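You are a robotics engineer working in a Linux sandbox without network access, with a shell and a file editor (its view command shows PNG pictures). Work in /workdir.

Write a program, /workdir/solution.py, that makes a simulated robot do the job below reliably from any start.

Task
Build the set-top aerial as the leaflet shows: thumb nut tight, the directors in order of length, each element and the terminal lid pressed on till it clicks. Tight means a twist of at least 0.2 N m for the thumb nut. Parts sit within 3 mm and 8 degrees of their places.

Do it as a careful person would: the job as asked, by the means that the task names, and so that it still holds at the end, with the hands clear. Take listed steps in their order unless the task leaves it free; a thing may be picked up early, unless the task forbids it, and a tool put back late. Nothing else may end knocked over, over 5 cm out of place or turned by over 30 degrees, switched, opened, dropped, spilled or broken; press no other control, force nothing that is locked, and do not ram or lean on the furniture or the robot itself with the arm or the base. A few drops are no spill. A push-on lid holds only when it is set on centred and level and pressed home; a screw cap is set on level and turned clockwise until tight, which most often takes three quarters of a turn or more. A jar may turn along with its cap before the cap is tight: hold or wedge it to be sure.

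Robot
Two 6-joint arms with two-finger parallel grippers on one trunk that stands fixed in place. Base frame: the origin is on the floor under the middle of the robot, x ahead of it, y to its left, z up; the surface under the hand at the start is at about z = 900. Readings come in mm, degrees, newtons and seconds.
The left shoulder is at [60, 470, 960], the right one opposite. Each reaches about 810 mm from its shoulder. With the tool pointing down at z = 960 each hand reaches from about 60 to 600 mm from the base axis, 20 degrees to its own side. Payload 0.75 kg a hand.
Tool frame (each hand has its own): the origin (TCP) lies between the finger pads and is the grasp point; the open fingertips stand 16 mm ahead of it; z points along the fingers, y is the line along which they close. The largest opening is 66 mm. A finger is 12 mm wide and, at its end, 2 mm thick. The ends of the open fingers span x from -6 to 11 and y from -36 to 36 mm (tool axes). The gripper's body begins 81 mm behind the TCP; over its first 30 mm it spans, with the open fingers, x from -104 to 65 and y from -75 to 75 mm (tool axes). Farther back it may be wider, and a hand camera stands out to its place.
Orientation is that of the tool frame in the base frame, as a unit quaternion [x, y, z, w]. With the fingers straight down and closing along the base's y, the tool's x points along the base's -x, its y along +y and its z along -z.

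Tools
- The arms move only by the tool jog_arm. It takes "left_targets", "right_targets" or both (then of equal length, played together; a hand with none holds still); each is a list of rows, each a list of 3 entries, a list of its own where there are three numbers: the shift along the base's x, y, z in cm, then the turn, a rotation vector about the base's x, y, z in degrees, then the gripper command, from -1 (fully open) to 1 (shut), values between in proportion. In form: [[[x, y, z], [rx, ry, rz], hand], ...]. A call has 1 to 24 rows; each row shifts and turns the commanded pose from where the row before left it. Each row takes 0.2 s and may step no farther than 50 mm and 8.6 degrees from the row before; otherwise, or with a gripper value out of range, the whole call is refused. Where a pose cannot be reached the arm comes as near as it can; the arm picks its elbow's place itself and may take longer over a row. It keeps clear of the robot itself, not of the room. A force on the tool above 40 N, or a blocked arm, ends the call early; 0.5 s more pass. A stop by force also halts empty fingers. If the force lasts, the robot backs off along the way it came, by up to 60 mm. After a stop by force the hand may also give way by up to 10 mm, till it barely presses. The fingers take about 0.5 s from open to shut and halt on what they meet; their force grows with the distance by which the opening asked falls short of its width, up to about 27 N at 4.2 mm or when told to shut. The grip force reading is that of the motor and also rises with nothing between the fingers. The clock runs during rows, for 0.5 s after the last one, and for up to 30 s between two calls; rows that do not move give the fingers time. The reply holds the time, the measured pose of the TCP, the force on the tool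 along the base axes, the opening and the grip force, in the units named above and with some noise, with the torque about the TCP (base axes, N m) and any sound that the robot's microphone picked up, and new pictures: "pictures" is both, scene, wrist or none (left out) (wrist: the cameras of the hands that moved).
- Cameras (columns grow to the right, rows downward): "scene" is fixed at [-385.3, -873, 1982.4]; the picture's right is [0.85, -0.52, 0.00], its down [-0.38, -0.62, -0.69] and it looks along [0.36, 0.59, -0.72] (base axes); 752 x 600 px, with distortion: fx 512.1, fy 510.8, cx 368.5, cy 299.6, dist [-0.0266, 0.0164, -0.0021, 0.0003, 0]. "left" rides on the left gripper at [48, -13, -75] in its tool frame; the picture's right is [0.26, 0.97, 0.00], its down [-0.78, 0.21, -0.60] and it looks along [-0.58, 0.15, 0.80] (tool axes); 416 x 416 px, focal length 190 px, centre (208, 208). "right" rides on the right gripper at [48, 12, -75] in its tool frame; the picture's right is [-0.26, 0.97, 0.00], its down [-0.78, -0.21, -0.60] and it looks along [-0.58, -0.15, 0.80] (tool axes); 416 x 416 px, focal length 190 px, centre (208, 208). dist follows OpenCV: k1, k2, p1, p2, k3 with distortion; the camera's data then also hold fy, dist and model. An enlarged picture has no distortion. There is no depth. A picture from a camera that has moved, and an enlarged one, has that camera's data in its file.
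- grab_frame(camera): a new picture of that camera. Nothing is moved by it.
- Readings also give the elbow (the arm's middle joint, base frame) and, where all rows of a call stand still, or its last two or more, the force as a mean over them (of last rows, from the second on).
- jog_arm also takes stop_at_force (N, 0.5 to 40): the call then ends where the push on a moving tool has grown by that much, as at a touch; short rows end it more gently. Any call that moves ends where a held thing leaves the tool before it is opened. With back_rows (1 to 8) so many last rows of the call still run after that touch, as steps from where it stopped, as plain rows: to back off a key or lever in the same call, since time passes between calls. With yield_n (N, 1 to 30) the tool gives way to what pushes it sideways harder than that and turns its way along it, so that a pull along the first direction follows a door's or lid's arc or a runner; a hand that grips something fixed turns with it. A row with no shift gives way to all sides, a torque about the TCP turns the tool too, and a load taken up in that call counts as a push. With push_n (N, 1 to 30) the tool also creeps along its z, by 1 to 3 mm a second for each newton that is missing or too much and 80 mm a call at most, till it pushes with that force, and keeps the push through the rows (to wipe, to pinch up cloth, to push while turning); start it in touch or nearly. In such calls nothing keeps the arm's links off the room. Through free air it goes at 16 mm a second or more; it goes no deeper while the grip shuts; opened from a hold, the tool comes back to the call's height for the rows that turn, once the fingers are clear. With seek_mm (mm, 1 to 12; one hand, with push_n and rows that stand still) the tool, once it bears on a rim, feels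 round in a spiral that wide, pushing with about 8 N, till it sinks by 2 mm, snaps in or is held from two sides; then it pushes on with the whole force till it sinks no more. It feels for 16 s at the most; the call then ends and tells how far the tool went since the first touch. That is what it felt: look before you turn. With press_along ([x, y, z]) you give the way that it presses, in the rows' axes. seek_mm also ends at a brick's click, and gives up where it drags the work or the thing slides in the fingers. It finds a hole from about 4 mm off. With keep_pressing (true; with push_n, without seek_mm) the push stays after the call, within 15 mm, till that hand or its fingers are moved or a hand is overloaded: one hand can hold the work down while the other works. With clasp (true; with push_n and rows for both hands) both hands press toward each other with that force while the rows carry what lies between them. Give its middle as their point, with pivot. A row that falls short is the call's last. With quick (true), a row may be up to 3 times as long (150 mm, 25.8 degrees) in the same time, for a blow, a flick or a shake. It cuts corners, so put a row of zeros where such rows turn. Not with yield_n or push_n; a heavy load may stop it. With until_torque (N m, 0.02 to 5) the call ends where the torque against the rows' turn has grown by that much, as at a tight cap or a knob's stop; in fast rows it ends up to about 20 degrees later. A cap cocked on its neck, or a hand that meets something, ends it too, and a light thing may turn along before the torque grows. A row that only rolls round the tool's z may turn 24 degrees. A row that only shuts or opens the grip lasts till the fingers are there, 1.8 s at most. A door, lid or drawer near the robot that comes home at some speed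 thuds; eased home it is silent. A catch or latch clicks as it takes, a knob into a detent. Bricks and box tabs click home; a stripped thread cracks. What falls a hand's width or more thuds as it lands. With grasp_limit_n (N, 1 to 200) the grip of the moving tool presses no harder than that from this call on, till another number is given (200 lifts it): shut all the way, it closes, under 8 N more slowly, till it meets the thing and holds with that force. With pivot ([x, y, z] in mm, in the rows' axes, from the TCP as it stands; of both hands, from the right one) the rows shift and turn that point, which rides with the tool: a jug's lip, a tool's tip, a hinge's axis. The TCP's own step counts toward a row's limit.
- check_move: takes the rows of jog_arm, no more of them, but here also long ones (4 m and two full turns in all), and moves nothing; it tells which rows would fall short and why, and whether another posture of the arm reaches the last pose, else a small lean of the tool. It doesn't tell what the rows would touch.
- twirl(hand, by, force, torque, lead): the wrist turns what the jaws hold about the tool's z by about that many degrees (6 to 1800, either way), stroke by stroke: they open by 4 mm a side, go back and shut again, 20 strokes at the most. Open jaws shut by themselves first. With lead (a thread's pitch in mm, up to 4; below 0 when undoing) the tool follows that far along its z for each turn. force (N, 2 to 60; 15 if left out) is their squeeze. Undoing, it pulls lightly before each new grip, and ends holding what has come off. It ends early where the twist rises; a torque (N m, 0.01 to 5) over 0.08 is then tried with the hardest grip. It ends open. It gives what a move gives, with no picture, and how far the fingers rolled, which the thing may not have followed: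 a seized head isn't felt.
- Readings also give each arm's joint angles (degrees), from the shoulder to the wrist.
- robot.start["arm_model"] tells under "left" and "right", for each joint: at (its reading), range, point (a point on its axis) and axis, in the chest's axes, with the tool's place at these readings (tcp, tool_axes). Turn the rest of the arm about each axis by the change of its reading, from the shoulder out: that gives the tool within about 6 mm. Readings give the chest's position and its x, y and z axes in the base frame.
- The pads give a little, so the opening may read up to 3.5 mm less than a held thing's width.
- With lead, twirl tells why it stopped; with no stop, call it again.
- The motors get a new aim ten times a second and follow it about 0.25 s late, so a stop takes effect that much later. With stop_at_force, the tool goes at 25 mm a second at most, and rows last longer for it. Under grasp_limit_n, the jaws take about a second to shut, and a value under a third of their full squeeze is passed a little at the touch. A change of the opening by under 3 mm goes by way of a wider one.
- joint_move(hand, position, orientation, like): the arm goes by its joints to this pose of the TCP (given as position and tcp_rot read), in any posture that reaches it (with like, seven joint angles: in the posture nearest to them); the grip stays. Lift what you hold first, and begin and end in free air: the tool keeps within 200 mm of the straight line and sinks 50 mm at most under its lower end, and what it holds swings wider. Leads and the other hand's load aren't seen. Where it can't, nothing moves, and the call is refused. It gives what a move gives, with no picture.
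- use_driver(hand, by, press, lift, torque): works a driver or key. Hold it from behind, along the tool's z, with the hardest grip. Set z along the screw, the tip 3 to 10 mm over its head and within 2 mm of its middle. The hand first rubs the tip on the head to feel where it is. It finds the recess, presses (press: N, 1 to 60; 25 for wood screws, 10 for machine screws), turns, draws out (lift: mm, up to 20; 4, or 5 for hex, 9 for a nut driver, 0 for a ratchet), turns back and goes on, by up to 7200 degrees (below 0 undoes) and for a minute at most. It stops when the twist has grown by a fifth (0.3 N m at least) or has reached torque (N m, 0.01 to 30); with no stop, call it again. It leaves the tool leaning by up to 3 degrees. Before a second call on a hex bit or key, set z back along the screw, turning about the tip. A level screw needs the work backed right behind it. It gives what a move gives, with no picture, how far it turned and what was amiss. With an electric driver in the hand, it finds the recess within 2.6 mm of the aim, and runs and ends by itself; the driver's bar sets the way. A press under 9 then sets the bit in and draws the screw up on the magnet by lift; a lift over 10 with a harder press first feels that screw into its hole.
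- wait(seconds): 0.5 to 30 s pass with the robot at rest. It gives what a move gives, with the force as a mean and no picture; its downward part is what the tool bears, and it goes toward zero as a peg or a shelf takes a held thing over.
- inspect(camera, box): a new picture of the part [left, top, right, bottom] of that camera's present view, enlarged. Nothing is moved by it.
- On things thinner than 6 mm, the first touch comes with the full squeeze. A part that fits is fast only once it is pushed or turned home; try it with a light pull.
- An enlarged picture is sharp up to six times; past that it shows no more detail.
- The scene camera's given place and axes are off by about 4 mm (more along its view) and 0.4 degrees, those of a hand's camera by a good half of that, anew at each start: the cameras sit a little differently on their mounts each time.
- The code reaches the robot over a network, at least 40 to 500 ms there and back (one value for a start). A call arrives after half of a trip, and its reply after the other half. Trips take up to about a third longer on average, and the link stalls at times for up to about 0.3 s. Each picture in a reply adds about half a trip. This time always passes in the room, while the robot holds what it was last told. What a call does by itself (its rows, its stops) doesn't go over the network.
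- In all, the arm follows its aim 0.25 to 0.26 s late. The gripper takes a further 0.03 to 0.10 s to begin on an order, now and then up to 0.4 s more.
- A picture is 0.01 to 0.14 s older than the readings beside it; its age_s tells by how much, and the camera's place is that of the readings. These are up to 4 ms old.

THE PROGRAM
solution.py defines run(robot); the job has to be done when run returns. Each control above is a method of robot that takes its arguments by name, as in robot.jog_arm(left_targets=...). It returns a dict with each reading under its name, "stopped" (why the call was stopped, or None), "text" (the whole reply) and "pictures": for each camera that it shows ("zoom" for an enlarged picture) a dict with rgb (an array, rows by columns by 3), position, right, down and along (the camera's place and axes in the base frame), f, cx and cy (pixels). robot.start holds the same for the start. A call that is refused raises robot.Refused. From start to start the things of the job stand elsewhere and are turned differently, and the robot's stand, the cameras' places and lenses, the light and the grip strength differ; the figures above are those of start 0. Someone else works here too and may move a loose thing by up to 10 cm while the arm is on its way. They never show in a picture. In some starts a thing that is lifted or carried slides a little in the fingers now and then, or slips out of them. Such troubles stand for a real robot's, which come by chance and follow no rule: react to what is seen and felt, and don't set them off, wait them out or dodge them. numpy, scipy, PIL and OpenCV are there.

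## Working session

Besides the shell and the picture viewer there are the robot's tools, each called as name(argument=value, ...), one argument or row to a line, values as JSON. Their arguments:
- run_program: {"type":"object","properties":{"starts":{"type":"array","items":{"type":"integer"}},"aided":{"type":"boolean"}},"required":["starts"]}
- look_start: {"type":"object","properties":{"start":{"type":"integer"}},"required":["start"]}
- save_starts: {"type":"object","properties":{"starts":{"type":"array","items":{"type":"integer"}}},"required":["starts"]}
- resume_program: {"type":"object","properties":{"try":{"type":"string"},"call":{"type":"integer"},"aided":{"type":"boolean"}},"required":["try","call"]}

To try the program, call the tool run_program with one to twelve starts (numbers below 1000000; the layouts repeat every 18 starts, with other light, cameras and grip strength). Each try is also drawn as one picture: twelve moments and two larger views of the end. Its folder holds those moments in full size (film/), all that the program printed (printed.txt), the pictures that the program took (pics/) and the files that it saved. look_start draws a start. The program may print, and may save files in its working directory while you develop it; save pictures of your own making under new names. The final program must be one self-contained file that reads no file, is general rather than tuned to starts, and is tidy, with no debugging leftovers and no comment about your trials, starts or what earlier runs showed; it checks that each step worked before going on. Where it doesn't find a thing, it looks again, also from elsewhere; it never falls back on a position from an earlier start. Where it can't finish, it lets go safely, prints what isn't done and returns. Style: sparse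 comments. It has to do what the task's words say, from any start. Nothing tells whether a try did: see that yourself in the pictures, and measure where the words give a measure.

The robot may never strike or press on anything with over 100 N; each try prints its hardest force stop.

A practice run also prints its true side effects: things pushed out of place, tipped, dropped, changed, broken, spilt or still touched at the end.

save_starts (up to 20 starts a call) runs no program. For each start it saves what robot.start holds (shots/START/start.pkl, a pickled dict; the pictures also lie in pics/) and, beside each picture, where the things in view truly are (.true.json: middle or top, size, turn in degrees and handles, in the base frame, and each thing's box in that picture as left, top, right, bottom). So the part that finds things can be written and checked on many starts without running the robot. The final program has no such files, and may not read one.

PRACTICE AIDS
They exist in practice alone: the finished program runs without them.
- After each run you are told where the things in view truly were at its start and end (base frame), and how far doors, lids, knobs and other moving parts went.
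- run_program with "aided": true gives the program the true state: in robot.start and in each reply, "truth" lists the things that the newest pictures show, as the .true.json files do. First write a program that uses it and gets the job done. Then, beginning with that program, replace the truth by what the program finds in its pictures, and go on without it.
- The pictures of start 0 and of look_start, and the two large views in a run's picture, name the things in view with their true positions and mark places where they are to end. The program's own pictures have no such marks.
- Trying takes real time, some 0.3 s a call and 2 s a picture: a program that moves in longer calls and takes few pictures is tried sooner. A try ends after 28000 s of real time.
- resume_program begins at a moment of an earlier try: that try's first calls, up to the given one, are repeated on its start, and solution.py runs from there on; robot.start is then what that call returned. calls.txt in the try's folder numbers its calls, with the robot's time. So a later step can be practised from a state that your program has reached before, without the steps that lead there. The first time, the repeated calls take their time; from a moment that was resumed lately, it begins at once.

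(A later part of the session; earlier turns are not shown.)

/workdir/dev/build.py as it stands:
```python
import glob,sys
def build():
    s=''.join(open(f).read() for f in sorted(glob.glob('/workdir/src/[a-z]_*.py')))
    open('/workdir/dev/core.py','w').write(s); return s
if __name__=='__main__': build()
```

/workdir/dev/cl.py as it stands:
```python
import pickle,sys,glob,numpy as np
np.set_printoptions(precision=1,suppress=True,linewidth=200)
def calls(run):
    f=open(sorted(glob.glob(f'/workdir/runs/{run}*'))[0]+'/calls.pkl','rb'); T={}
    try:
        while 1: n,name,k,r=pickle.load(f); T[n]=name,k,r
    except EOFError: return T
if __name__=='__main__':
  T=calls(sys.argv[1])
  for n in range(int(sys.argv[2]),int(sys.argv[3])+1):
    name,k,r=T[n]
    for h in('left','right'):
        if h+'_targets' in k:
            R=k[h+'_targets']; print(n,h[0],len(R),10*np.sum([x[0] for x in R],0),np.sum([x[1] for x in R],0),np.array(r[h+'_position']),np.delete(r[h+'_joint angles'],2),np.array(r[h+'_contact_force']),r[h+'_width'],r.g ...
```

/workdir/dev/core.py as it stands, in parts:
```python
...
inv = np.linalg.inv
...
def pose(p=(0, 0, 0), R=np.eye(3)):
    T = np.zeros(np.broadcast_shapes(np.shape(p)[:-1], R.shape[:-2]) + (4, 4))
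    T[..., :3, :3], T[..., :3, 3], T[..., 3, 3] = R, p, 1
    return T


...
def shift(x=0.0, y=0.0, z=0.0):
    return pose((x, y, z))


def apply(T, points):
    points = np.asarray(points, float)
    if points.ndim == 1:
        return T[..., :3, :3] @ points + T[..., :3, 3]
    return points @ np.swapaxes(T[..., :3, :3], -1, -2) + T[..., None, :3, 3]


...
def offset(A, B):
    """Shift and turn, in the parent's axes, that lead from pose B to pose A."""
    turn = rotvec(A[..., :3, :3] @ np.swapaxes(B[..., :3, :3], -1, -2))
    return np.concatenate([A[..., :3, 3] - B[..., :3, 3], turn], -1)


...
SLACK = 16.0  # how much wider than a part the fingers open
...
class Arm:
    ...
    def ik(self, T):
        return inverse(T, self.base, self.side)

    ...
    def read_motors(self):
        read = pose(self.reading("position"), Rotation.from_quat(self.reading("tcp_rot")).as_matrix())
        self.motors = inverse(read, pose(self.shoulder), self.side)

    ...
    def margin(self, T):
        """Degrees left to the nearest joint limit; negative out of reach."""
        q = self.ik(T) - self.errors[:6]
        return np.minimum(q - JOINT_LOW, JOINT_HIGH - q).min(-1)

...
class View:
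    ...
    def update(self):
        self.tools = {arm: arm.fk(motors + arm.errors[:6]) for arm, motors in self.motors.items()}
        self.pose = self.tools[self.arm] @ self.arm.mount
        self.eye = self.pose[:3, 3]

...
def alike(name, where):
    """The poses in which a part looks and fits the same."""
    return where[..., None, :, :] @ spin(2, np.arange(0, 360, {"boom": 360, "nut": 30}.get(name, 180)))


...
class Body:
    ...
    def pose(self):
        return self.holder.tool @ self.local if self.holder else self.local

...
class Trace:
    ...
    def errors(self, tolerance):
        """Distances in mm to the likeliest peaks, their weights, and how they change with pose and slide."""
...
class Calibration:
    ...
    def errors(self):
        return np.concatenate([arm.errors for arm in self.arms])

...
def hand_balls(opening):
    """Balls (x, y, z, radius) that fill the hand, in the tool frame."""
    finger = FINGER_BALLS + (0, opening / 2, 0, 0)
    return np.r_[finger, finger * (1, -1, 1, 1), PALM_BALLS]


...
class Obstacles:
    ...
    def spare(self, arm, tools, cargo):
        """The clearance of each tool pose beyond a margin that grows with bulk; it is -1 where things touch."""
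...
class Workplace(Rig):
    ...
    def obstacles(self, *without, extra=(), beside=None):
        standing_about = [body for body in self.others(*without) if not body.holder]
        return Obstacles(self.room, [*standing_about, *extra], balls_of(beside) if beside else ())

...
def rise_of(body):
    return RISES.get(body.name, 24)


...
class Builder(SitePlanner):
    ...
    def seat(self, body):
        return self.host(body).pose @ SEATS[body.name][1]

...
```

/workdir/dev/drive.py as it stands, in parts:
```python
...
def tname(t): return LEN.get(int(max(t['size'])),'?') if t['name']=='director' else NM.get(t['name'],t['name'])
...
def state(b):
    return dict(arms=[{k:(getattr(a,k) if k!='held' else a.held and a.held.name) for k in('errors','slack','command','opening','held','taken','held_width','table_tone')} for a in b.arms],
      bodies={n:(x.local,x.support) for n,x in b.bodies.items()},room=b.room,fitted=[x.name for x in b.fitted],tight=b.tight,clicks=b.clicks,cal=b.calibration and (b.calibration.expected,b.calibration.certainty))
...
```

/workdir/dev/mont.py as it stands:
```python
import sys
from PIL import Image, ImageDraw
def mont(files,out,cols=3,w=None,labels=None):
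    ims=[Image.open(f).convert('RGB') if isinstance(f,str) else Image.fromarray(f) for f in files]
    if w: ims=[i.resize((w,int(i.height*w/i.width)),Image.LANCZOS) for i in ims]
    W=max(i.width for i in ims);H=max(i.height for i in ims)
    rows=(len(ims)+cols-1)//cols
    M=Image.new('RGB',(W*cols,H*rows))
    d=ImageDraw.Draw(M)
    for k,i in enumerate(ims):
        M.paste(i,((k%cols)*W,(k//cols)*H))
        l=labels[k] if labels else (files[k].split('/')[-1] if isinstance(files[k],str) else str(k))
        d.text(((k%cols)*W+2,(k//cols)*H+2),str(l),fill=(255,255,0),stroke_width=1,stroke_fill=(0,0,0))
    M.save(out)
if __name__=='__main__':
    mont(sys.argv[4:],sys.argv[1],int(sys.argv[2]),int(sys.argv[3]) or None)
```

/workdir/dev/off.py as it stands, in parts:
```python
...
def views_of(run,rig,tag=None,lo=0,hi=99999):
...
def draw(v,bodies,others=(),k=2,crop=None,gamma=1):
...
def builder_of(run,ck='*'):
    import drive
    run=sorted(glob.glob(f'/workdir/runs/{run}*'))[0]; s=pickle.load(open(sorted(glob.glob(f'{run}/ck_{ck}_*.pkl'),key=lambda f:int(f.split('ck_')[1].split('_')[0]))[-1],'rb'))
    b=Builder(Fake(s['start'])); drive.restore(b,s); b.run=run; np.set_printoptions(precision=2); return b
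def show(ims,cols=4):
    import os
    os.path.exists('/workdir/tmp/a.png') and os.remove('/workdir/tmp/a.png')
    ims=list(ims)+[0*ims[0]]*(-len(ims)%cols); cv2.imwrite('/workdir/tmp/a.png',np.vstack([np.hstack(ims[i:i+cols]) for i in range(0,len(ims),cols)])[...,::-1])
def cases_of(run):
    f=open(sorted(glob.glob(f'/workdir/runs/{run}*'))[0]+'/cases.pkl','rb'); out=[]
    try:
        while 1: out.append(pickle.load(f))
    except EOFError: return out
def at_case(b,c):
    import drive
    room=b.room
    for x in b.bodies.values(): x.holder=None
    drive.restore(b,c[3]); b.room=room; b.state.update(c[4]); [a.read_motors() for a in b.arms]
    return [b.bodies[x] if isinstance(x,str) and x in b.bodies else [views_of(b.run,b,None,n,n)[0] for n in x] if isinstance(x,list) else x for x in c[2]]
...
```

run_program(
  starts=[131,132,133,136,137,138,139,140,141,142,143],
  aided=true,
)

```text
start 131: the program ran to its end; ended at 1047 s after 375 calls; force stops 0; side effects: ae white on the floor; picture: runs/029_start131/film.png
truly, at the start (base frame, mm): aerial foot middle [583.0, -43.0, 923.0], turned -114.0 degrees; mast middle [451.0, -293.0, 971.0], turned -1.0 degrees; boom middle [361.0, 115.0, 907.0], turned -87.0 degrees; thumb nut middle [386.0, -303.0, 911.0], turned 143.0 degrees; reflector middle [529.0, -434.0, 954.0], turned -92.0 degrees; dipole middle [531.0, -374.0, 930.0], turned -92.0 degrees; director middle [530.0, 346.0, 926.0], turned -89.0 degrees; director middle [543.0, 152.0, 912.0], turned 108.0 degrees; director middle [504.0, 296.0, 919.0], turned -86.0 degrees; director middle [529.0, 382.0, 926.0], turned -89.0 degrees; director middle [533.0, 238.0, 926.0], turned -89.0 degrees; director middle [494.0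, 503.0, 913.0], turned 40.0 degrees; director middle [338.0, 118.0, 909.0], turned -168.0 degrees; terminal lid middle [515.0, -285.0, 916.0], turned 47.0 degrees; director board middle [530.0, 346.0, 912.0], turned -89.0 degrees; fittings board middle [532.0, -354.0, 915.0], turned -92.0 degrees
truly, at the end (base frame, mm): aerial foot middle [583.0, -43.0, 923.0], turned -114.0 degrees; mast middle [451.0, -293.0, 971.0], turned -1.0 degrees; boom middle [361.0, 115.0, 907.0], turned -87.0 degrees; thumb nut middle [386.0, -303.0, 911.0], turned 143.0 degrees; reflector middle [529.0, -434.0, 954.0], turned -92.0 degrees; dipole middle [531.0, -374.0, 930.0], turned -92.0 degrees; director middle [530.0, 346.0, 926.0], turned -89.0 degrees; director middle [395.0, 420.0, 911.0], turned -12.0 degrees; director middle [504.0, 296.0, 919.0], turned -86.0 degrees; director middle [529.0, 382.0, 926.0], turned -89.0 degrees; director middle [533.0, 238.0, 926.0], turned -89.0 degrees; director middle [494.0, 503.0, 913.0], turned 40.0 degrees; director middle [286.0, 31.0, 11.0], turned -46.0 degrees; terminal lid middle [515.0, -285.0, 916.0], turned 47.0 degrees; enamel mug middle [420.0, -605.0, 940.0], turned -180.0 degrees; director board middle [530.0, 346.0, 912.0], turned -89.0 degrees
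", line 2159, in set_foot
    site, way, in_the_way = self.choose_site()
                            ~~~~~~~~~~~~~~~~^^
  File "/workdir/dev/drive.py", line 41, in g
    try: r=f(self,*a,**k)
           ~^^^^^^^^^^^^^
  File "/workdir/dev/core.py", line 2092, in choose_site
    for site, way in itertools.islice(self.rough_sites(), 40):
                     ~~~~~~~~~~~~~~~~^^^^^^^^^^^^^^^^^^^^^^^^
  File "/workdir/dev/core.py", line 2059, in rough_sites
    holding = {name: Grasps(name, self.bodies[name].shape).relayed(self.pick_costs(self.bodies[name], fixed))
                                                                   ~~~~~~~~~~~~~~~^^^^^^^^^^^^^^^^^^^^^^^^^^
  File "/workdir/dev/core.py", line 1762, in pick_costs
    return self.reach_costs(body, body.pose[None], obstacles)[:, 0]
                                  ~~~~~~~~~^^^^^^
TypeError: 'NoneType' object is not subscriptable

4 prints: the white slipped out of the fingers. | the white is nowhere to be seen.
calls 375 real 1905 cpu 283 mem 446

start 132: the program ran to its end; ended at 1772 s after 758 calls; force stops 0; side effects: ae green is still touched; picture: runs/029_start132/film.png
truly, at the start (base frame, mm): aerial foot middle [489.0, 177.0, 923.0], turned -84.0 degrees; mast middle [398.0, -209.0, 971.0], turned -24.0 degrees; boom middle [275.0, 145.0, 907.0], turned -90.0 degrees; thumb nut middle [487.0, -364.0, 907.0], turned -13.0 degrees; reflector middle [405.0, -300.0, 954.0], turned -90.0 degrees; dipole middle [307.0, -65.0, 916.0], turned -30.0 degrees; director middle [427.0, 477.0, 926.0], turned -86.0 degrees; director middle [375.0, 617.0, 911.0], turned -67.0 degrees; director middle [255.0, 283.0, 911.0], turned -3.0 degrees; director middle [425.0, 513.0, 926.0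], turned -86.0 degrees; director middle [339.0, 292.0, 911.0], turned -162.0 degrees; director middle [422.0, 549.0, 926.0], turned -86.0 degrees; director middle [338.0, 412.0, 919.0], turned -81.0 degrees; terminal lid middle [475.0, -47.0, 908.0], turned 63.0 degrees; lid middle [440.0, -455.0, 1110.0], turned -90.0 degrees; kettle lid middle [328.0, -605.0, 1037.0], turned 180.0 degrees
truly, at the end (base frame, mm): aerial foot middle [380.0, 112.0, 923.0], turned -103.0 degrees; mast middle [379.0, 111.0, 975.0], turned 77.0 degrees; boom middle [390.0, 159.0, 1017.0], turned 77.0 degrees; thumb nut middle [378.0, 110.0, 1031.0], turned 69.0 degrees; reflector middle [340.0, -46.0, 1050.0], turned -104.0 degrees; dipole middle [355.0, 15.0, 1028.0], turned 77.0 degrees; director middle [368.0, 69.0, 1025.0], turned 77.0 degrees; director middle [387.0, 151.0, 1027.0], turned -104.0 degrees; director middle [398.0, 194.0, 1028.0], turned 77.0 degrees; director middle [408.0, 237.0, 1031.0], turned -104.0 degrees; director middle [571.0, 302.0, 912.0], turned -161.0 degrees; director middle [421.0, 548.0, 926.0], turned -86.0 degrees; director middle [283.0, 631.0, 911.0], turned -6.0 degrees; terminal lid middle [355.0, 14.0, 1045.0], turned 76.0 degrees; director board middle [426.0, 477.0, 912.0], turned -86.0 degrees; leaflet middle [715.0, -75.0, 1033.0], turned -90.0 degrees
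CUT
1 prints: the foot is not where it was.
calls 758 real 3237 cpu 213 mem 428

start 133: the program ran to its end; ended at 1832 s after 829 calls; force stops 0; side effects: ae blue is still touched; picture: runs/029_start133/film.png
truly, at the start (base frame, mm): aerial foot middle [487.0, -80.0, 923.0], turned 89.0 degrees; mast middle [387.0, -614.0, 963.0], turned 172.0 degrees; boom middle [275.0, -105.0, 907.0], turned -90.0 degrees; thumb nut middle [447.0, -262.0, 907.0], turned 73.0 degrees; reflector middle [405.0, -550.0, 954.0], turned -90.0 degrees; dipole middle [336.0, -208.0, 915.0], turned -2.0 degrees; director middle [420.0, 220.0, 926.0], turned -90.0 degrees; director middle [420.0, 328.0, 926.0], turned -90.0 degrees; director middle [297.0, 171.0, 911.0], turned -5.0 degrees; director middle [376.0, 414.0, 911.0], turned -95.0 degrees; director middle [489.0, 136.0, 920.0], turned 98.0 degrees; director middle [420.0, 292.0, 926.0], turned -90.0 degrees; director middle [297.0, 30.0, 911.0], turned 95.0 degrees; terminal lid middle [405.0, -320.0, 908.0], turned -114.0 degrees; director board middle [420.0, 220.0, 912.0], turned -90.0 degrees; flat screwdriver middle [677.0, 287.0, 912.0], turned 32.0 degrees
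truly, at the end (base frame, mm): aerial foot middle [376.0, -109.0, 923.0], turned 82.0 degrees; mast middle [376.0, -110.0, 975.0], turned -98.0 degrees; boom middle [383.0, -62.0, 1017.0], turned 82.0 degrees; thumb nut middle [376.0, -111.0, 1031.0], turned 160.0 degrees; reflector middle [352.0, -270.0, 1050.0], turned -98.0 degrees; dipole middle [361.0, -208.0, 1028.0], turned 82.0 degrees; director middle [369.0, -153.0, 1025.0], turned 81.0 degrees; director middle [381.0, -70.0, 1027.0], turned 82.0 degrees; director middle [388.0, -26.0, 1027.0], turned 82.0 degrees; director middle [394.0, 17.0, 1028.0], turned 82.0 degrees; director middle [351.0, 17.0, 1113.0], turned 148.0 degrees; director middle [420.0, 292.0, 926.0], turned -90.0 degrees; director middle [531.0, 395.0, 911.0], turned 62.0 degrees; terminal lid middle [361.0, -209.0, 1045.0], turned -98.0 degrees; director board middle [420.0, 220.0, 912.0], turned -90.0 degrees; cross-head screwdriver middle [726.0, 180.0, 913.0], turned 16.0 degrees
CUT
4 prints: the nut is not where it was. | the reflector is not where it was. | the lid sits badly in the fingers. | no free way for the left arm.
calls 829 real 3207 cpu 254 mem 445

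start 136: the program ran to its end; ended at 1307 s after 663 calls; force stops 1, the hardest at 40 N; side effects: none; picture: runs/029_start136/film.png
truly, at the start (base frame, mm): aerial foot middle [478.0, -240.0, 923.0], turned -73.0 degrees; mast middle [288.0, -651.0, 963.0], turned 176.0 degrees; boom middle [275.0, -155.0, 907.0], turned -90.0 degrees; thumb nut middle [361.0, -435.0, 915.0], turned -146.0 degrees; reflector middle [405.0, -600.0, 954.0], turned -90.0 degrees; dipole middle [405.0, -540.0, 930.0], turned -90.0 degrees; director middle [420.0, 170.0, 926.0], turned -90.0 degrees; director middle [420.0, 278.0, 926.0], turned -90.0 degrees; director middle [499.0, 117.0, 919.0], turned 100.0 degrees; director middle [377.0, 361.0, 911.0], turned 95.0 degrees; director middle [296.0, -6.0, 911.0], turned -114.0 degrees; director middle [420.0, 242.0, 926.0], turned -90.0 degrees; director middle [434.0, 1.0, 911.0], turned 37.0 degrees; terminal lid middle [329.0, -293.0, 908.0], turned -76.0 degrees; director board middle [420.0, 170.0, 912.0], turned -90.0 degrees; fittings board middle [405.0, -520.0, 915.0], turned -90.0 degrees
truly, at the end (base frame, mm): aerial foot middle [406.0, -119.0, 923.0], turned -117.0 degrees; mast middle [405.0, -120.0, 975.0], turned -117.0 degrees; boom middle [428.0, -77.0, 1017.0], turned 62.0 degrees; thumb nut middle [404.0, -121.0, 1031.0], turned 179.0 degrees; reflector middle [330.0, -264.0, 1050.0], turned -118.0 degrees; dipole middle [359.0, -208.0, 1027.0], turned 63.0 degrees; director middle [385.0, -159.0, 1025.0], turned 62.0 degrees; director middle [423.0, -84.0, 1027.0], turned 62.0 degrees; director middle [499.0, 118.0, 919.0], turned 100.0 degrees; director middle [377.0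, 361.0, 911.0], turned 95.0 degrees; director middle [350.0, 101.0, 919.0], turned -115.0 degrees; director middle [419.0, 242.0, 926.0], turned -90.0 degrees; director middle [546.0, 321.0, 911.0], turned 114.0 degrees; terminal lid middle [358.0, -209.0, 1045.0], turned -117.0 degrees; fittings board middle [405.0, -520.0, 915.0], turned -90.0 degrees; director board middle [419.0, 170.0, 912.0], turned -90.0 degrees
9 prints: the nut is not where it was. | no hand gets at the orange. | Stopped: no hand gets at the orange. Not done: yellow, green, blue, purple, white.
calls 663 real 2519 cpu 186 mem 435

start 137: the program ran to its end; ended at 1875 s after 897 calls; force stops 0; side effects: none; picture: runs/029_start137/film.png
truly, at the start (base frame, mm): aerial foot middle [526.0, 0.0, 923.0], turned 90.0 degrees; mast middle [524.0, -528.0, 963.0], turned 125.0 degrees; boom middle [325.0, -5.0, 907.0], turned -90.0 degrees; thumb nut middle [339.0, -308.0, 909.0], turned -76.0 degrees; reflector middle [495.0, -440.0, 954.0], turned -87.0 degrees; dipole middle [492.0, -380.0, 930.0], turned -87.0 degrees; director middle [334.0, 263.0, 911.0], turned 175.0 degrees; director middle [467.0, 418.0, 926.0], turned -87.0 degrees; director middle [354.0, 62.0, 911.0], turned 141.0 degrees; director middle [471.0, 346.0, 926.0], turned -87.0 degrees; director middle [524.0, 209.0, 920.0], turned -87.0 degrees; director middle [469.0, 382.0, 926.0], turned -87.0 degrees; director middle [474.0, 274.0, 926.0], turned -87.0 degrees; lid middle [490.0, -605.0, 1110.0], turned -90.0 degrees; enamel mug middle [370.0, -605.0, 940.0], turned -180.0 degrees; water bottle middle [490.0, -605.0, 1006.0], turned -90.0 degrees
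truly, at the end (base frame, mm): aerial foot middle [372.0, -125.0, 923.0], turned 95.0 degrees; mast middle [372.0, -125.0, 975.0], turned -85.0 degrees; boom middle [367.0, -75.0, 1015.0], turned 95.0 degrees; thumb nut middle [372.0, -125.0, 1030.0], turned 11.0 degrees; reflector middle [387.0, -284.0, 1054.0], turned -84.0 degrees; dipole middle [381.0, -223.0, 1030.0], turned 95.0 degrees; director middle [376.0, -167.0, 1026.0], turned -85.0 degrees; director middle [368.0, -83.0, 1025.0], turned 95.0 degrees; director middle [364.0, -39.0, 1025.0], turned 95.0 degrees; director middle [360.0, 4.0, 1025.0], turned -85.0 degrees; director middle [356.0, 48.0, 1025.0], turned -84.0 degrees; director middle [352.0, 92.0, 1025.0], turned 96.0 degrees; director middle [348.0, 135.0, 1025.0], turned 97.0 degrees; terminal lid middle [381.0, -223.0, 1047.0], turned -85.0 degrees; lid middle [490.0, -605.0, 1110.0], turned -90.0 degrees; director board middle [472.0, 309.0, 912.0], turned -87.0 degrees
3 prints: the lid is not where it was. | the yellow sits badly in the fingers. | The aerial is built.
calls 897 real 3196 cpu 219 mem 412

start 138: the program ran to its end; ended at 1663 s after 784 calls; force stops 0; side effects: none; picture: runs/029_start138/film.png
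truly, at the start (base frame, mm): aerial foot middle [518.0, -104.0, 923.0], turned 118.0 degrees; mast middle [497.0, -310.0, 971.0], turned -94.0 degrees; boom middle [328.0, 32.0, 907.0], turned -92.0 degrees; thumb nut middle [450.0, -310.0, 915.0], turned -90.0 degrees; reflector middle [455.0, -450.0, 954.0], turned -90.0 degrees; dipole middle [455.0, -390.0, 930.0], turned -90.0 degrees; director middle [477.0, 332.0, 926.0], turned -93.0 degrees; director middle [416.0, 486.0, 911.0], turned -109.0 degrees; director middle [474.0, 260.0, 926.0], turned -93.0 degrees; director middle [406.0, 162.0, 912.0], turned -155.0 degrees; director middle [281.0, 179.0, 911.0], turned -170.0 degrees; director middle [481.0, 404.0, 926.0], turned -93.0 degrees; director middle [533.0, 158.0, 911.0], turned 90.0 degrees; terminal lid middle [357.0, -283.0, 916.0], turned 152.0 degrees; director board middle [477.0, 332.0, 912.0], turned -93.0 degrees; fittings board middle [455.0, -370.0, 915.0], turned -90.0 degrees
truly, at the end (base frame, mm): aerial foot middle [407.0, -113.0, 923.0], turned 90.0 degrees; mast middle [406.0, -114.0, 975.0], turned -91.0 degrees; boom middle [408.0, -64.0, 1015.0], turned 89.0 degrees; thumb nut middle [406.0, -114.0, 1030.0], turned -125.0 degrees; reflector middle [403.0, -274.0, 1054.0], turned -92.0 degrees; dipole middle [404.0, -212.0, 1030.0], turned 88.0 degrees; director middle [405.0, -156.0, 1026.0], turned 89.0 degrees; director middle [407.0, -72.0, 1026.0], turned -91.0 degrees; director middle [408.0, -28.0, 1025.0], turned -91.0 degrees; director middle [409.0, 16.0, 1025.0], turned -90.0 degrees; director middle [410.0, 60.0, 1025.0], turned 87.0 degrees; director middle [412.0, 104.0, 1025.0], turned 90.0 degrees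; director middle [413.0, 147.0, 1025.0], turned 89.0 degrees; terminal lid middle [404.0, -212.0, 1047.0], turned 89.0 degrees; lid middle [490.0, -605.0, 1110.0], turned -90.0 degrees; fittings board middle [455.0, -370.0, 915.0], turned -90.0 degrees
1 prints: The aerial is built.
calls 784 real 3132 cpu 180 mem 441

start 139: the program ran to its end; ended at 1769 s after 767 calls; force stops 0; side effects: ae white is still touched; picture: runs/029_start139/film.png
truly, at the start (base frame, mm): aerial foot middle [468.0, -69.0, 923.0], turned 84.0 degrees; mast middle [362.0, -271.0, 971.0], turned 68.0 degrees; boom middle [242.0, 54.0, 907.0], turned -92.0 degrees; thumb nut middle [263.0, -291.0, 915.0], turned -126.0 degrees; reflector middle [412.0, -422.0, 954.0], turned -82.0 degrees; dipole middle [403.0, -362.0, 930.0], turned -82.0 degrees; director middle [389.0, 520.0, 912.0], turned -173.0 degrees; director middle [315.0, 458.0, 916.0], turned -1.0 degrees; director middle [266.0, 258.0, 912.0], turned -2.0 degrees; director middle [421.0, 130.0, 911.0], turned 66.0 degrees; director middle [299.0, 42.0, 911.0], turned 17.0 degrees; director middle [408.0, 393.0, 926.0], turned -92.0 degrees; director middle [404.0, 285.0, 926.0], turned -92.0 degrees; terminal lid middle [309.0, -162.0, 908.0], turned -162.0 degrees; director board middle [405.0, 321.0, 912.0], turned -92.0 degrees; fittings board middle [401.0, -342.0, 915.0], turned -82.0 degrees
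truly, at the end (base frame, mm): aerial foot middle [328.0, -33.0, 923.0], turned 118.0 degrees; mast middle [328.0, -33.0, 975.0], turned 118.0 degrees; boom middle [305.0, 11.0, 1016.0], turned 118.0 degrees; thumb nut middle [328.0, -34.0, 1030.0], turned -123.0 degrees; reflector middle [402.0, -175.0, 1053.0], turned -62.0 degrees; dipole middle [373.0, -120.0, 1029.0], turned 118.0 degrees; director middle [347.0, -71.0, 1025.0], turned -63.0 degrees; director middle [308.0, 4.0, 1026.0], turned 117.0 degrees; director middle [288.0, 43.0, 1026.0], turned 117.0 degrees; director middle [268.0, 82.0, 1026.0], turned 118.0 degrees; director middle [247.0, 121.0, 1026.0], turned 117.0 degrees; director middle [227.0, 160.0, 1026.0], turned 117.0 degrees; director middle [205.0, 198.0, 1040.0], turned -62.0 degrees; terminal lid middle [373.0, -120.0, 1047.0], turned -62.0 degrees; director board middle [404.0, 321.0, 912.0], turned -92.0 degrees; fittings board middle [400.0, -342.0, 915.0], turned -82.0 degrees
CUT
1 prints: the nut is not where it was.
calls 767 real 3205 cpu 178 mem 437

start 140: the program ran to its end; ended at 1762 s after 817 calls; force stops 0; side effects: none; picture: runs/029_start140/film.png
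truly, at the start (base frame, mm): aerial foot middle [496.0, -175.0, 923.0], turned -17.0 degrees; mast middle [387.0, -321.0, 963.0], turned -17.0 degrees; boom middle [328.0, -99.0, 907.0], turned -90.0 degrees; thumb nut middle [484.0, -304.0, 907.0], turned -93.0 degrees; reflector middle [455.0, -550.0, 954.0], turned -90.0 degrees; dipole middle [428.0, -506.0, 924.0], turned 89.0 degrees; director middle [310.0, 178.0, 912.0], turned -173.0 degrees; director middle [464.0, 325.0, 926.0], turned -89.0 degrees; director middle [496.0, 204.0, 919.0], turned 89.0 degrees; director middle [465.0, 253.0, 926.0], turned -89.0 degrees; director middle [504.0, 35.0, 911.0], turned 166.0 degrees; director middle [416.0, 385.0, 911.0], turned -92.0 degrees; director middle [439.0, 8.0, 911.0], turned -8.0 degrees; terminal lid middle [452.0, -617.0, 908.0], turned 8.0 degrees; director board middle [465.0, 217.0, 912.0], turned -89.0 degrees; fittings board middle [455.0, -470.0, 915.0], turned -90.0 degrees
truly, at the end (base frame, mm): aerial foot middle [431.0, -140.0, 923.0], turned -98.0 degrees; mast middle [431.0, -140.0, 975.0], turned 82.0 degrees; boom middle [437.0, -91.0, 1015.0], turned 83.0 degrees; thumb nut middle [431.0, -140.0, 1030.0], turned -119.0 degrees; reflector middle [410.0, -299.0, 1054.0], turned -97.0 degrees; dipole middle [418.0, -237.0, 1030.0], turned -97.0 degrees; director middle [425.0, -182.0, 1026.0], turned -97.0 degrees; director middle [436.0, -98.0, 1026.0], turned 83.0 degrees; director middle [442.0, -55.0, 1026.0], turned 83.0 degrees; director middle [447.0, -11.0, 1026.0], turned -97.0 degrees; director middle [453.0, 32.0, 1026.0], turned -97.0 degrees; director middle [459.0, 76.0, 1026.0], turned 84.0 degrees; director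 middle [464.0, 119.0, 1026.0], turned 83.0 degrees; terminal lid middle [418.0, -237.0, 1047.0], turned 83.0 degrees; fittings board middle [454.0, -470.0, 915.0], turned -90.0 degrees; director board middle [464.0, 217.0, 912.0], turned -89.0 degrees
1 prints: The aerial is built.
calls 817 real 3103 cpu 229 mem 424

start 141: the program ran to its end; ended at 1766 s after 893 calls; force stops 0; side effects: none; picture: runs/029_start141/film.png
truly, at the start (base frame, mm): aerial foot middle [445.0, 15.0, 923.0], turned -118.0 degrees; mast middle [252.0, -366.0, 963.0], turned 22.0 degrees; boom middle [275.0, -5.0, 907.0], turned -90.0 degrees; thumb nut middle [232.0, -178.0, 907.0], turned -179.0 degrees; reflector middle [405.0, -450.0, 954.0], turned -90.0 degrees; dipole middle [456.0, -217.0, 915.0], turned -75.0 degrees; director middle [420.0, 320.0, 926.0], turned -90.0 degrees; director middle [420.0, 428.0, 926.0], turned -90.0 degrees; director middle [420.0, 248.0, 926.0], turned -90.0 degrees; director middle [420.0, 356.0, 926.0], turned -90.0 degrees; director middle [257.0, 175.0, 912.0], turned -1.0 degrees; director middle [420.0, 392.0, 926.0], turned -90.0 degrees; director middle [420.0, 284.0, 926.0], turned -90.0 degrees; terminal lid middle [464.0, -373.0, 916.0], turned 25.0 degrees; lid middle [440.0, -605.0, 1110.0], turned -90.0 degrees; water bottle middle [440.0, -605.0, 1006.0], turned -90.0 degrees
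truly, at the end (base frame, mm): aerial foot middle [364.0, -126.0, 923.0], turned -90.0 degrees; mast middle [364.0, -126.0, 975.0], turned 90.0 degrees; boom middle [364.0, -77.0, 1015.0], turned 90.0 degrees; thumb nut middle [364.0, -126.0, 1030.0], turned 77.0 degrees; reflector middle [363.0, -287.0, 1054.0], turned -91.0 degrees; dipole middle [363.0, -225.0, 1030.0], turned -90.0 degrees; director middle [364.0, -169.0, 1026.0], turned 90.0 degrees; director middle [364.0, -85.0, 1026.0], turned 90.0 degrees; director middle [364.0, -41.0, 1026.0], turned 90.0 degrees; director middle [365.0, 3.0, 1025.0], turned -90.0 degrees; director middle [365.0, 47.0, 1025.0], turned 89.0 degrees; director middle [365.0, 91.0, 1025.0], turned -90.0 degrees; director middle [366.0, 134.0, 1025.0], turned 90.0 degrees; terminal lid middle [363.0, -225.0, 1047.0], turned 90.0 degrees; lid middle [440.0, -605.0, 1110.0], turned -90.0 degrees; fittings board middle [405.0, -370.0, 915.0], turned -90.0 degrees
1 prints: The aerial is built.
calls 893 real 3190 cpu 215 mem 453

start 142: the program ran to its end; ended at 1656 s after 795 calls; force stops 0; side effects: none; picture: runs/029_start142/film.png
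truly, at the start (base frame, mm): aerial foot middle [483.0, -37.0, 923.0], turned -70.0 degrees; mast middle [426.0, -573.0, 963.0], turned 41.0 degrees; boom middle [272.0, -50.0, 907.0], turned -91.0 degrees; thumb nut middle [354.0, -536.0, 907.0], turned 6.0 degrees; reflector middle [405.0, -500.0, 954.0], turned -90.0 degrees; dipole middle [303.0, -175.0, 916.0], turned 1.0 degrees; director middle [420.0, 270.0, 926.0], turned -90.0 degrees; director middle [420.0, 378.0, 926.0], turned -90.0 degrees; director middle [307.0, 83.0, 911.0], turned 2.0 degrees; director middle [378.0, 460.0, 911.0], turned 94.0 degrees; director middle [420.0, 162.0, 926.0], turned -90.0 degrees; director middle [420.0, 342.0, 926.0], turned -90.0 degrees; director middle [420.0, 234.0, 926.0], turned -90.0 degrees; terminal lid middle [386.0, -232.0, 908.0], turned -172.0 degrees; director board middle [420.0, 270.0, 912.0], turned -90.0 degrees; flat screwdriver middle [677.0, 337.0, 912.0], turned 32.0 degrees
truly, at the end (base frame, mm): aerial foot middle [374.0, -124.0, 923.0], turned -102.0 degrees; mast middle [374.0, -124.0, 975.0], turned -102.0 degrees; boom middle [385.0, -76.0, 1015.0], turned 77.0 degrees; thumb nut middle [374.0, -124.0, 1030.0], turned 173.0 degrees; reflector middle [339.0, -281.0, 1054.0], turned 77.0 degrees; dipole middle [352.0, -220.0, 1030.0], turned 77.0 degrees; director middle [365.0, -165.0, 1026.0], turned 77.0 degrees; director middle [383.0, -84.0, 1025.0], turned 77.0 degrees; director middle [393.0, -41.0, 1025.0], turned -103.0 degrees; director middle [403.0, 2.0, 1025.0], turned 79.0 degrees; director middle [412.0, 45.0, 1025.0], turned -102.0 degrees; director middle [422.0, 88.0, 1025.0], turned 78.0 degrees; director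 middle [432.0, 130.0, 1025.0], turned -103.0 degrees; terminal lid middle [352.0, -220.0, 1047.0], turned 77.0 degrees; fittings board middle [404.0, -420.0, 915.0], turned -90.0 degrees; director board middle [420.0, 269.0, 912.0], turned -90.0 degrees
3 prints: the lid is not where it was. | The aerial is built.
calls 795 real 2845 cpu 203 mem 436

start 143: the program ran to its end; ended at 1393 s after 665 calls; force stops 0; side effects: none; picture: runs/029_start143/film.png
truly, at the start (base frame, mm): aerial foot middle [454.0, -45.0, 923.0], turned 14.0 degrees; mast middle [462.0, -554.0, 963.0], turned 146.0 degrees; boom middle [261.0, -58.0, 907.0], turned -87.0 degrees; thumb nut middle [413.0, -216.0, 907.0], turned 162.0 degrees; reflector middle [412.0, -493.0, 954.0], turned -88.0 degrees; dipole middle [363.0, -430.0, 923.0], turned -90.0 degrees; director middle [444.0, 258.0, 926.0], turned -88.0 degrees; director middle [381.0, 409.0, 911.0], turned -107.0 degrees; director middle [447.0, 186.0, 926.0], turned -88.0 degrees; director middle [442.0, 294.0, 926.0], turned -88.0 degrees; director middle [448.0, 150.0, 926.0], turned -88.0 degrees; director middle [441.0, 330.0, 926.0], turned -88.0 degrees; director middle [275.0, 254.0, 911.0], turned -21.0 degrees; terminal lid middle [322.0, -257.0, 908.0], turned 89.0 degrees; director board middle [444.0, 258.0, 912.0], turned -88.0 degrees; fittings board middle [409.0, -413.0, 915.0], turned -88.0 degrees
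truly, at the end (base frame, mm): aerial foot middle [351.0, -56.0, 923.0], turned 93.0 degrees; mast middle [351.0, -56.0, 975.0], turned -87.0 degrees; boom middle [349.0, -6.0, 1015.0], turned 93.0 degrees; thumb nut middle [351.0, -56.0, 1030.0], turned 124.0 degrees; reflector middle [359.0, -216.0, 1054.0], turned -87.0 degrees; dipole middle [356.0, -154.0, 1030.0], turned 93.0 degrees; director middle [353.0, -98.0, 1026.0], turned 92.0 degrees; director middle [349.0, -14.0, 1025.0], turned -87.0 degrees; director middle [347.0, 30.0, 1025.0], turned 93.0 degrees; director middle [345.0, 74.0, 1025.0], turned 93.0 degrees; director middle [343.0, 118.0, 1025.0], turned 93.0 degrees; director middle [340.0, 162.0, 1025.0], turned 93.0 degrees; director middle [338.0, 205.0, 1025.0], turned 93.0 degrees; terminal lid middle [356.0, -154.0, 1047.0], turned 93.0 degrees; fittings board middle [408.0, -414.0, 915.0], turned -88.0 degrees; lid middle [440.0, -655.0, 1110.0], turned -90.0 degrees
1 prints: The aerial is built.
calls 665 real 2580 cpu 177 mem 440
```

```bash
cd /workdir; sort -k3 -n /tmp/mem.txt | head -1; dev/ov $(cd runs; ls -d 029*) | sed 's/<[0-9]* The aerial is built.>/OK/; s/| [a-z]*@[0-9]* H\?\.|/|/g;s/| [a-z]*@[0-9]* H\?\.|/|/g'
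```

```text
01:45:59 MemAvailable: 528036 kB 9.39
-- 029_start131
| set_foot@52 AA <83 white slipped out of fingers.> [thud 84]  <195 white is nowhere to be seen.> ++375
-- 029_start132
| set_foot@56 AHAA <135 foot is not where it was.> A| boom@236 ....| nut@312 HH.| tighten@385 F| red@613 .| green@718 .758
-- 029_start133
| set_foot@76 AA| boom@197 ..| nut@249  <257 nut is not where it was.> F.| tighten@316 F| reflector@427  <435 reflector is not where it was.> F.| lid@523 . <549 lid sits badly in fingers.> FH <573 no free way for left arm.> F.| green@779 .| blue@809 H829
-- 029_start136
| set_foot@47 AHAA| nut@215  <225 nut is not where it was.> F.| tighten@285 F| red@511 H.| orange@562 H.[pop 604] P[pop 619] P[pop 640] P <647 no hand gets at orange.> P+P+P+P+P+P+P <661 Stopped: no hand gets at orange. Not done: yellow, green, blue, purple, white.> 663
-- 029_start137
| set_foot@57 AAA <105 lid is not where it was.> AA| tighten@306 F| red@528 H.| orange@580 H.[pop 627] P| yellow@646 H. <686 yellow sits badly in fingers.> FHH.| white@857 . OK 897
-- 029_start138
| set_foot@43 | boom@108 HH.| tighten@227 F| red@460 H.P| blue@645 H.| white@733 . OK 784
-- 029_start139
| set_foot@43 AHAA| tighten@246  <284 nut is not where it was.> FF| red@504 H.| blue@675 .| white@744 .767
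-- 029_start140
| set_foot@59 AAAA| tighten@289 F| dipole@433 ..| yellow@616 .| white@755 .P OK 817
-- 029_start141
| set_foot@43 AAHH| tighten@259 F| red@572 H.| blue@784 .| white@854 . OK 893
-- 029_start142
| set_foot@47 AHA <88 lid is not where it was.> A+A| boom@177 ..| tighten@270 F| red@489 H.| green@627 .P| white@759 . OK 795
-- 029_start143
| set_foot@43 | boom@107 ..| tighten@184 F| red@402 H.| blue@559 .| white@627 . OK 665
```

```bash
cd /workdir; dev/lg 029_start131 70 84 1 | grep -v "locate\|fetch" | cut -c1-130; dev/lg 028_start113 100 150 | grep "white" | grep -v "locate\|fetch\|feel" | cut -c1-130; cat > dev/tr.py <<'E'
import sys; from cl import calls
from drive import tname
T=calls(sys.argv[1]); last=None
for n in range(int(sys.argv[2]),int(sys.argv[3])+1):
    d={tname(t):t for t in T[n][2].get('truth') or ()}
    s=' '.join(f"{k}:{d[k]['centre']} t{d[k]['tilt']:.0f} y{d[k]['yaw']:.0f}".replace('.0','').replace(',','') for k in sys.argv[4:] if k in d)
    if s and s!=last: print(n,s); last=s
E
cd dev; python tr.py 029_start131 70 84 white; ls ../runs/029_start131/rec | grep "00[78].*png" | tr '\n' ' '
```

```text
#70 L [398.8 428.0 941.3] F[1.3 0.3 3.8] w16.9/22.1 
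#71 L [400.0 428.0 930.9] F[0.6 1.7 9.7] w16.9/21.7 
#72 L [400.0 427.3 928.6] F[0.3 0.9 3.2] w32.9/0.0 
#73 L [402.1 438.5 960.1] F[0.2 -0.3 -4.2] w32.9/0.0 
73 < put_down orange  -> (385.6 426.4 909.2 y-11 t0.3) s0.64 [d[-9.4 6.4 0.2] y-12 t0.0] 
73 > clear white (384.8 -81.6 900.0 y90 t0.0) 
#74 R [335.4 -19.1 1033.9] F[6.8 7.3 1.2] w66.1/0.0 
#76 L [361.5 259.6 1061.2] F[2.5 -0.9 -0.7] w32.9/0.0 
77 < examine white [] -> True (332.5 123.3 908.5 y100 t89.8) s0.53 [d[-7.9 4.6 -0.5] y-168 t90.0] 
77 > move_aside white [foot mast boom nut reflector] 
77 > grip left white (11.0 36.8 7.0 y90 t90.0) 5
#78 L [319.0 149.8 953.5] F[-2.9 3.6 -0.8] w21.3/0.0 
#80 L [319.7 150.8 941.8] F[0.7 -0.8 3.4] w21.3/0.0 
#81 L [320.9 149.8 919.1] F[1.0 -0.8 2.9] w21.3/0.1 
#82 L [322.2 150.5 918.3] F[2.4 -1.4 5.6] w4.8/21.7 
#83 L [321.7 150.9 945.7] F[0.8 0.0 -4.1] w0.0/16.6 
83 ! move_aside white [foot mast boom nut reflector]  :: the white slipped out of the fingers
83 ! clear white (384.8 -81.6 900.0 y90 t0.0)  :: the white slipped out of the fingers
83 PRINT Trying again: the white slipped out of the fingers.
83 > withdraw 
#84 L [321.8 150.4 946.8] F[1.0 -1.4 -2.8] w15.8/0.2 ['heard: thud']
102 > clear white (392.5 -95.1 900.0 y86 t0.0) 
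106 < examine white [] -> True (334.0 122.9 907.8 y126 t90.4) s0.51 [d[-6.4 4.3 -1.3] y-168 t90.0] 
106 > move_aside white [foot mast boom nut reflector] 
106 > grip left white (11.0 36.8 7.0 y90 t90.0) 5
114 > hand_over white 
126 < hand_over white  -> 103 
126 > hand_over white 
141 < hand_over white  -> 19 
141 > put_down white 
148 < put_down white  -> (380.0 405.5 908.6 y-170 t0.2) s0.40 [d[-10. 5.5 -0.4] y-171 t0.0] 
70 white:[338 118 909] t90 y-168
82 white:[338 118 909] t90 y116
83 white:[332 124 916] t90 y106
84 white:[286 31 11] t14 y-46
0008_left.png 0075_right.png 0077_left.png 0079_left.png 0086_right.png 0088_left.png 
```

```bash
cd /workdir; dev/lg 029_start136 595 647 | grep -v "locate\|fetch\|review\|feel" | cut -c1-130; python dev/cl.py 029_start136 635 643;  cd dev; python tr.py 029_start136 602 647 orange boom | awk 'NR%2==1'
```

```text
599 < track boom [v596 v597 v599] -> True (422.2 -77.0 1009.4 y62 t1.3) s0.54 [d[-5.9 -0.1 0.4] y62 t1.0] 
599 < watch orange 2 -> True (418.5 -84.7 1038.2 y62 t0.5) s0.46 [d[-5.5 -0.7 0.7] y62 t0.0] 
602 < lower orange (408.7 -79.8 1036.2 y-30 t130.8) -> True (418.5 -83.8 1025.4 y62 t1.6) s0.46 [d[-5.6 0.1 0.4] y62 t1.0] 
#603 R [413.4 -79.1 1034.3] F[1.5 -2.0 8.8] w16.7/29.3 ['heard: snap']
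#604 R [413.5 -78.4 1034.2] F[4.4 8.4 7.0] w16.7/28.7 ['heard: pop']
605 < press orange 10 -> True (417.9 -82.5 1024.5 y63 t1.7) s0.46 [d[-6.1 -0.5 0.5] y63 t2.0] 
607 < insert orange -> (417.9 -82.5 1024.5 y63 t1.7) s0.46 [d[-6.1 1.5 -1. ] y62 t1.0] 4s
612 < track boom [v609 v612] -> True (422.0 -77.2 1010.1 y62 t1.3) s0.61 [d[-6.1 -0.4 1.1] y62 t1.0] 
612 < track orange [v609 v612] -> True (418.3 -84.1 1025.7 y62 t1.3) s0.64 [d[-5.7 -0.2 0.2] y62 t1.0] 
612 > press_again orange
612 > grip right orange (0.0 2.7 19.6 y90 t150.0) 18
#618 R [420.0 -82.2 1041.5] F[0.2 -2.7 5.7] w16.7/29.3 ['heard: snap']
#619 R [420.2 -82.0 1041.5] F[4.2 5.9 5.8] w16.7/29.2 ['heard: pop']
620 < press orange 15 -> True (418.0 -83.3 1024.0 y62 t1.6) s0.64 [d[-5. -0.4 0.5] y62 t1.0] 
625 < track boom [v623 v625] -> True (421.9 -77.5 1010.0 y62 t1.3) s0.63 [d[-6.2 -0.7 1. ] y62 t1.0] 
625 < track orange [v623 v625] -> True (418.1 -85.0 1024.0 y62 t1.4) s0.64 [d[-6. -1. 0.] y61 t1.0] 
625 > press_again orange
625 > grip right orange (0.0 11.1 11.2 y-90 t120.0) 18
#631 R [413.4 -79.5 1032.6] F[3.7 8.7 -0.1] w16.7/29.3 ['heard: snap']
#640 R [411.6 -77.4 1031.9] F[1.0 3.9 2.7] w16.7/28.9 stopped in row 3 (right hand): the force on the tool passed its limit at 40 
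642 < press orange 15 -> False (416.1 -82.2 1023.1 y62 t2.9) s0.64 [d[-5.8 -0.3 -0.4] y62 t1.0] 
647 < track boom [v645 v647] -> True (421.9 -77.5 1009.9 y62 t1.2) s0.61 [d[-6.1 -0.7 0.9] y62 t1.0] 
647 < track orange [v645 v647] -> True (418.1 -85.0 1024.1 y62 t4.9) s0.64 [d[-5. -1.2 0.1] y62 t1.0] 
647 > press_again orange
647 ! press_again orange :: no hand gets at the orange
647 PRINT Trying again: no hand gets at the orange.
647 > withdraw 
635 r 3 [-2.2 -0.3 -4.6] [ 0.   0.6 -0.4] [ 411.9  -77.  1031.4] [ 66.6  33.2  64.2 -56.8  89.2 -81.5] [ 8.5  8.1 21.8] 16.7   
636 r 3 [-1.9 -0.3 -4.6] [-0.4  0.6 -0. ] [ 411.8  -77.2 1031.3] [ 66.6  33.2  64.2 -56.8  89.3 -81.4] [ 7.2  5.4 23.7] 16.7   
637 r 3 [-1.9 -0.3 -3.6] [-0.3  0.6 -0.1] [ 411.5  -77.2 1031.3] [ 66.7  33.2  64.2 -56.7  89.3 -81.4] [ 9.3  7.2 25.2] 16.7   
638 r 3 [-1.8 -0.3 -3.8] [-0.3  0.5 -0.1] [ 411.   -77.1 1031.2] [ 66.7  33.2  64.2 -56.7  89.3 -81.4] [12.2 12.9 30. ] 16.7   
639 r 3 [-1.4 -0.3 -3.9] [-0.3  0.6  0. ] [ 410.8  -77.  1031.1] [ 66.7  33.2  64.2 -56.7  89.4 -81.4] [11.9 14.1 33.7] 16.7   
640 r 3 [-1.3 -0.3 -3.4] [-0.3  0.6 -0. ] [ 411.6  -77.4 1031.9] [ 66.7  33.1  64.2 -56.8  89.3 -81.2] [1.  3.9 2.7] 16.7 pop stopped in row 3 (right hand): the force on the tool passed its limit  
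641 r 3 [-1.9 -0.   2. ] [ 0.9  0.7 -0.2] [ 411.4  -77.4 1031.9] [ 66.6  33.1  64.2 -56.7  89.3 -81.4] [1.7 1.1 1. ] 16.7   
642 r 3 [-0.2  0.   0. ] [-0.   0.2  0.1] [ 411.4  -77.4 1032.3] [ 66.5  33.1  63.7 -56.   89.4 -82. ] [ 0.9 -1.6 -0.3] 16.7   
643 r 2 [0. 0. 0.] [0. 0. 0.] [ 410.7  -76.7 1032.3] [ 66.5  33.   63.7 -55.8  89.4 -82. ] [0.6 0.9 1.4] 32.7   
602 orange:[424 -84 1027] t1 y62 boom:[428 -76 1016] t1 y62
604 orange:[424 -83 1026] t1 y62 boom:[428 -75 1016] t0 y62
606 orange:[424 -83 1027] t1 y62 boom:[428 -76 1016] t1 y62
617 orange:[424 -84 1028] t1 y61 boom:[428 -77 1017] t1 y62
620 orange:[423 -83 1026] t1 y62 boom:[427 -76 1016] t1 y63
631 orange:[424 -84 1027] t1 y61 boom:[428 -77 1017] t1 y62
633 orange:[423 -82 1025] t0 y63 boom:[427 -75 1015] t0 y64
635 orange:[422 -82 1025] t1 y63 boom:[426 -75 1015] t1 y63
639 orange:[422 -82 1025] t1 y62 boom:[425 -75 1015] t2 y63
641 orange:[422 -82 1026] t1 y62 boom:[426 -75 1016] t1 y62
644 orange:[423 -84 1027] t1 y62 boom:[428 -77 1017] t1 y62
```

```bash
cd /workdir/dev; cat > t.py <<'E'
from off import *
from cl import calls
b=builder_of('029_start131'); C=cases_of('029_start131'); T=calls('029_start131')
c=[c for c in C if c[0]==77 and c[1]=='grip'][0]; a=at_case(b,c); w=b.bodies['white']; arm=b.arms[0]; goal=w.pose@c[2][2]
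for n in (80,81,82,83):
    b.state.update(T[n][2]); arm.read_motors(); print(n,offset(arm.tool,goal), apply(inv(arm.tool)@w.pose,(0,40,7)))
V=views_of(b.run,b,None,75,79); show([draw(v,[w],k=1) for v in V],3)
for run,n,name in(('029_start133',549,'lid'),('029_start137',686,'yellow'),('028_start117',227,'boom')):
    b=builder_of(run); C=cases_of(run); c=[c for c in C if c[0]>n][0]; at_case(b,c); x=b.bodies[name]; arm=x.holder
    tools=alike(name,b.seat(x))@inv(x.local)
    print(run,offset(x.local,arm.taken)); 
    for t in tools: print(' ',arm.ik(t)-arm.errors[:6],arm.margin(t).round(1),arm.margin(shift(z=rise_of(x))@t).round(1),[b.obstacles().spare(arm,(t@shift(z=-k))[None],hand_balls(arm.width+SLACK))[0].round(1) for k in(0,14,35)])
print(b.state['arm_model']['left']['range'])
E
python t.py | sed 's/np.float64//g'; cd ..; dev/lg 029_start133 523 600 | grep -v "locate\|fetch\|review\|track" | cut -c1-130
```

```text
80 [-0.53  0.83 21.9   0.7   0.2  -0.21] [ 2.6   0.35 32.96]
81 [ 0.47 -0.28 -0.77  0.76  0.03 -0.26] [ 3.44 -0.43 10.26]
82 [ 1.75  0.39 -1.54  0.71 -0.21 -0.18] [ 3.12 -1.87  9.48]
83 [ 1.49  0.9  25.85  0.61 -0.32  0.07] [ 3.3  -1.9  36.87]
029_start133 [ -8.24   0.35   4.97   0.42 -42.04  -0.6 ]
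  [ 14.66  -8.43 121.88  69.35  63.32  80.04] 43.1 46.3 [(-3.6), (-2.3), (-3.5)]
  [ 53.72  52.39  26.42 -54.78 151.19 -59.95] -31.2 -36.0 [(-99.0), (-99.0), (-99.0)]
029_start137 [  2.04   0.2   -7.42  -0.26 -14.72  -0.44]
  [ 71.61  16.27  90.38 -57.05  60.32 -85.47] 28.4 28.4 [(-5.9), (1.6), (17.0)]
  [ 42.49  62.69  11.22  54.95 140.35  70.94] -20.4 -21.5 [(-99.0), (-99.0), (-99.0)]
028_start117 [0. 0. 0. 0. 0. 0.]
  [ 46.15  33.48  47.63   7.37  91.76 -43.2 ] 17.6 -0.3 [(32.5), (34.6), (38.0)]
[[-175.0, 175.0], [-104.0, 70.0], [0.0, 0.0], [2.0, 178.0], [-175.0, 175.0], [-105.0, 126.0], [-175.0, 175.0]]
523 < insert dipole -> (363.7 -209.8 1021.2 y82 t1.2) s0.33 [d[ 2.7 -0.9 0.2] y82 t1.0] 9s
523 == fit_part_lid call 523 time 1168 real 2218 cpu 199
529 < examine lid [] -> True (407.1 -321.6 907.3 y-114 t0.7) s0.65 [d[ 2.1 -1.6 1.3] y-114 t0.0] 
529 > grip right lid (7.1 0.0 16.7 y180 t160.0) 43.80
535 > insert lid
541 < feel lid [v537 v541] -> (361.2 -207.2 1065.5 y82 t2.3) s0.39 [d[ 1.2 -0.3 0.5] y-98 t2.0] 
541 < watch lid 1 -> True (361.1 -207.1 1065.3 y82 t2.4) s0.38 [d[ 1. -0.2 0.3] y-98 t2.0] 2s
548 < feel lid [v543 v545 v548] -> (363.4 -217.1 1043.1 y83 t42.1) s0.37 [d[ 0.6 -5.8 -8. ] y-98 t1.0] 
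548 < watch lid 2 -> True (363.6 -217.2 1043.1 y83 t42.1) s0.38 [d[ 0.8 -5.8 -8. ] y-98 t1.0] 3s
549 ! carry lid  :: the lid sits badly in the fingers
549 ! line_up lid 0 :: the lid sits badly in the fingers
549 ! insert lid :: the lid sits badly in the fingers
549 PRINT Trying again: the lid sits badly in the fingers.
549 > withdraw 
550 > find_aerial 
567 < find_aerial -> 3s
567 > hand_over lid 
573 < feel lid [v571 v573] -> (312.9 36.3 1045.2 y-27 t50.8) s0.45 [d[-0. 0.7 -0. ] y154 t51.0] 
573 ! hand_over lid  :: no free way for the left arm
573 PRINT Trying again: no free way for the left arm.
573 > withdraw 
573 > put_down lid 
577 < feel lid [v577] -> (515.7 -481.7 939.4 y65 t0.6) s0.86 [d[ 2.7 -1.7 0.9] y-115 t1.0] 
582 < put_down lid  -> (517.2 -481.6 916.8 y65 t0.6) s0.86 [d[ 2.2 -0.6 2.8] y-115 t0.0] 
582 > find_aerial 
593 < find_aerial -> 3s
597 < examine lid [] -> True (517.6 -482.3 914.7 y65 t0.1) s0.61 [d[ 2.6 -1.3 0.7] y-115 t0.0] 
597 > grip right lid (-3.2 0.0 18.5 y0 t180.0) 43.80
```

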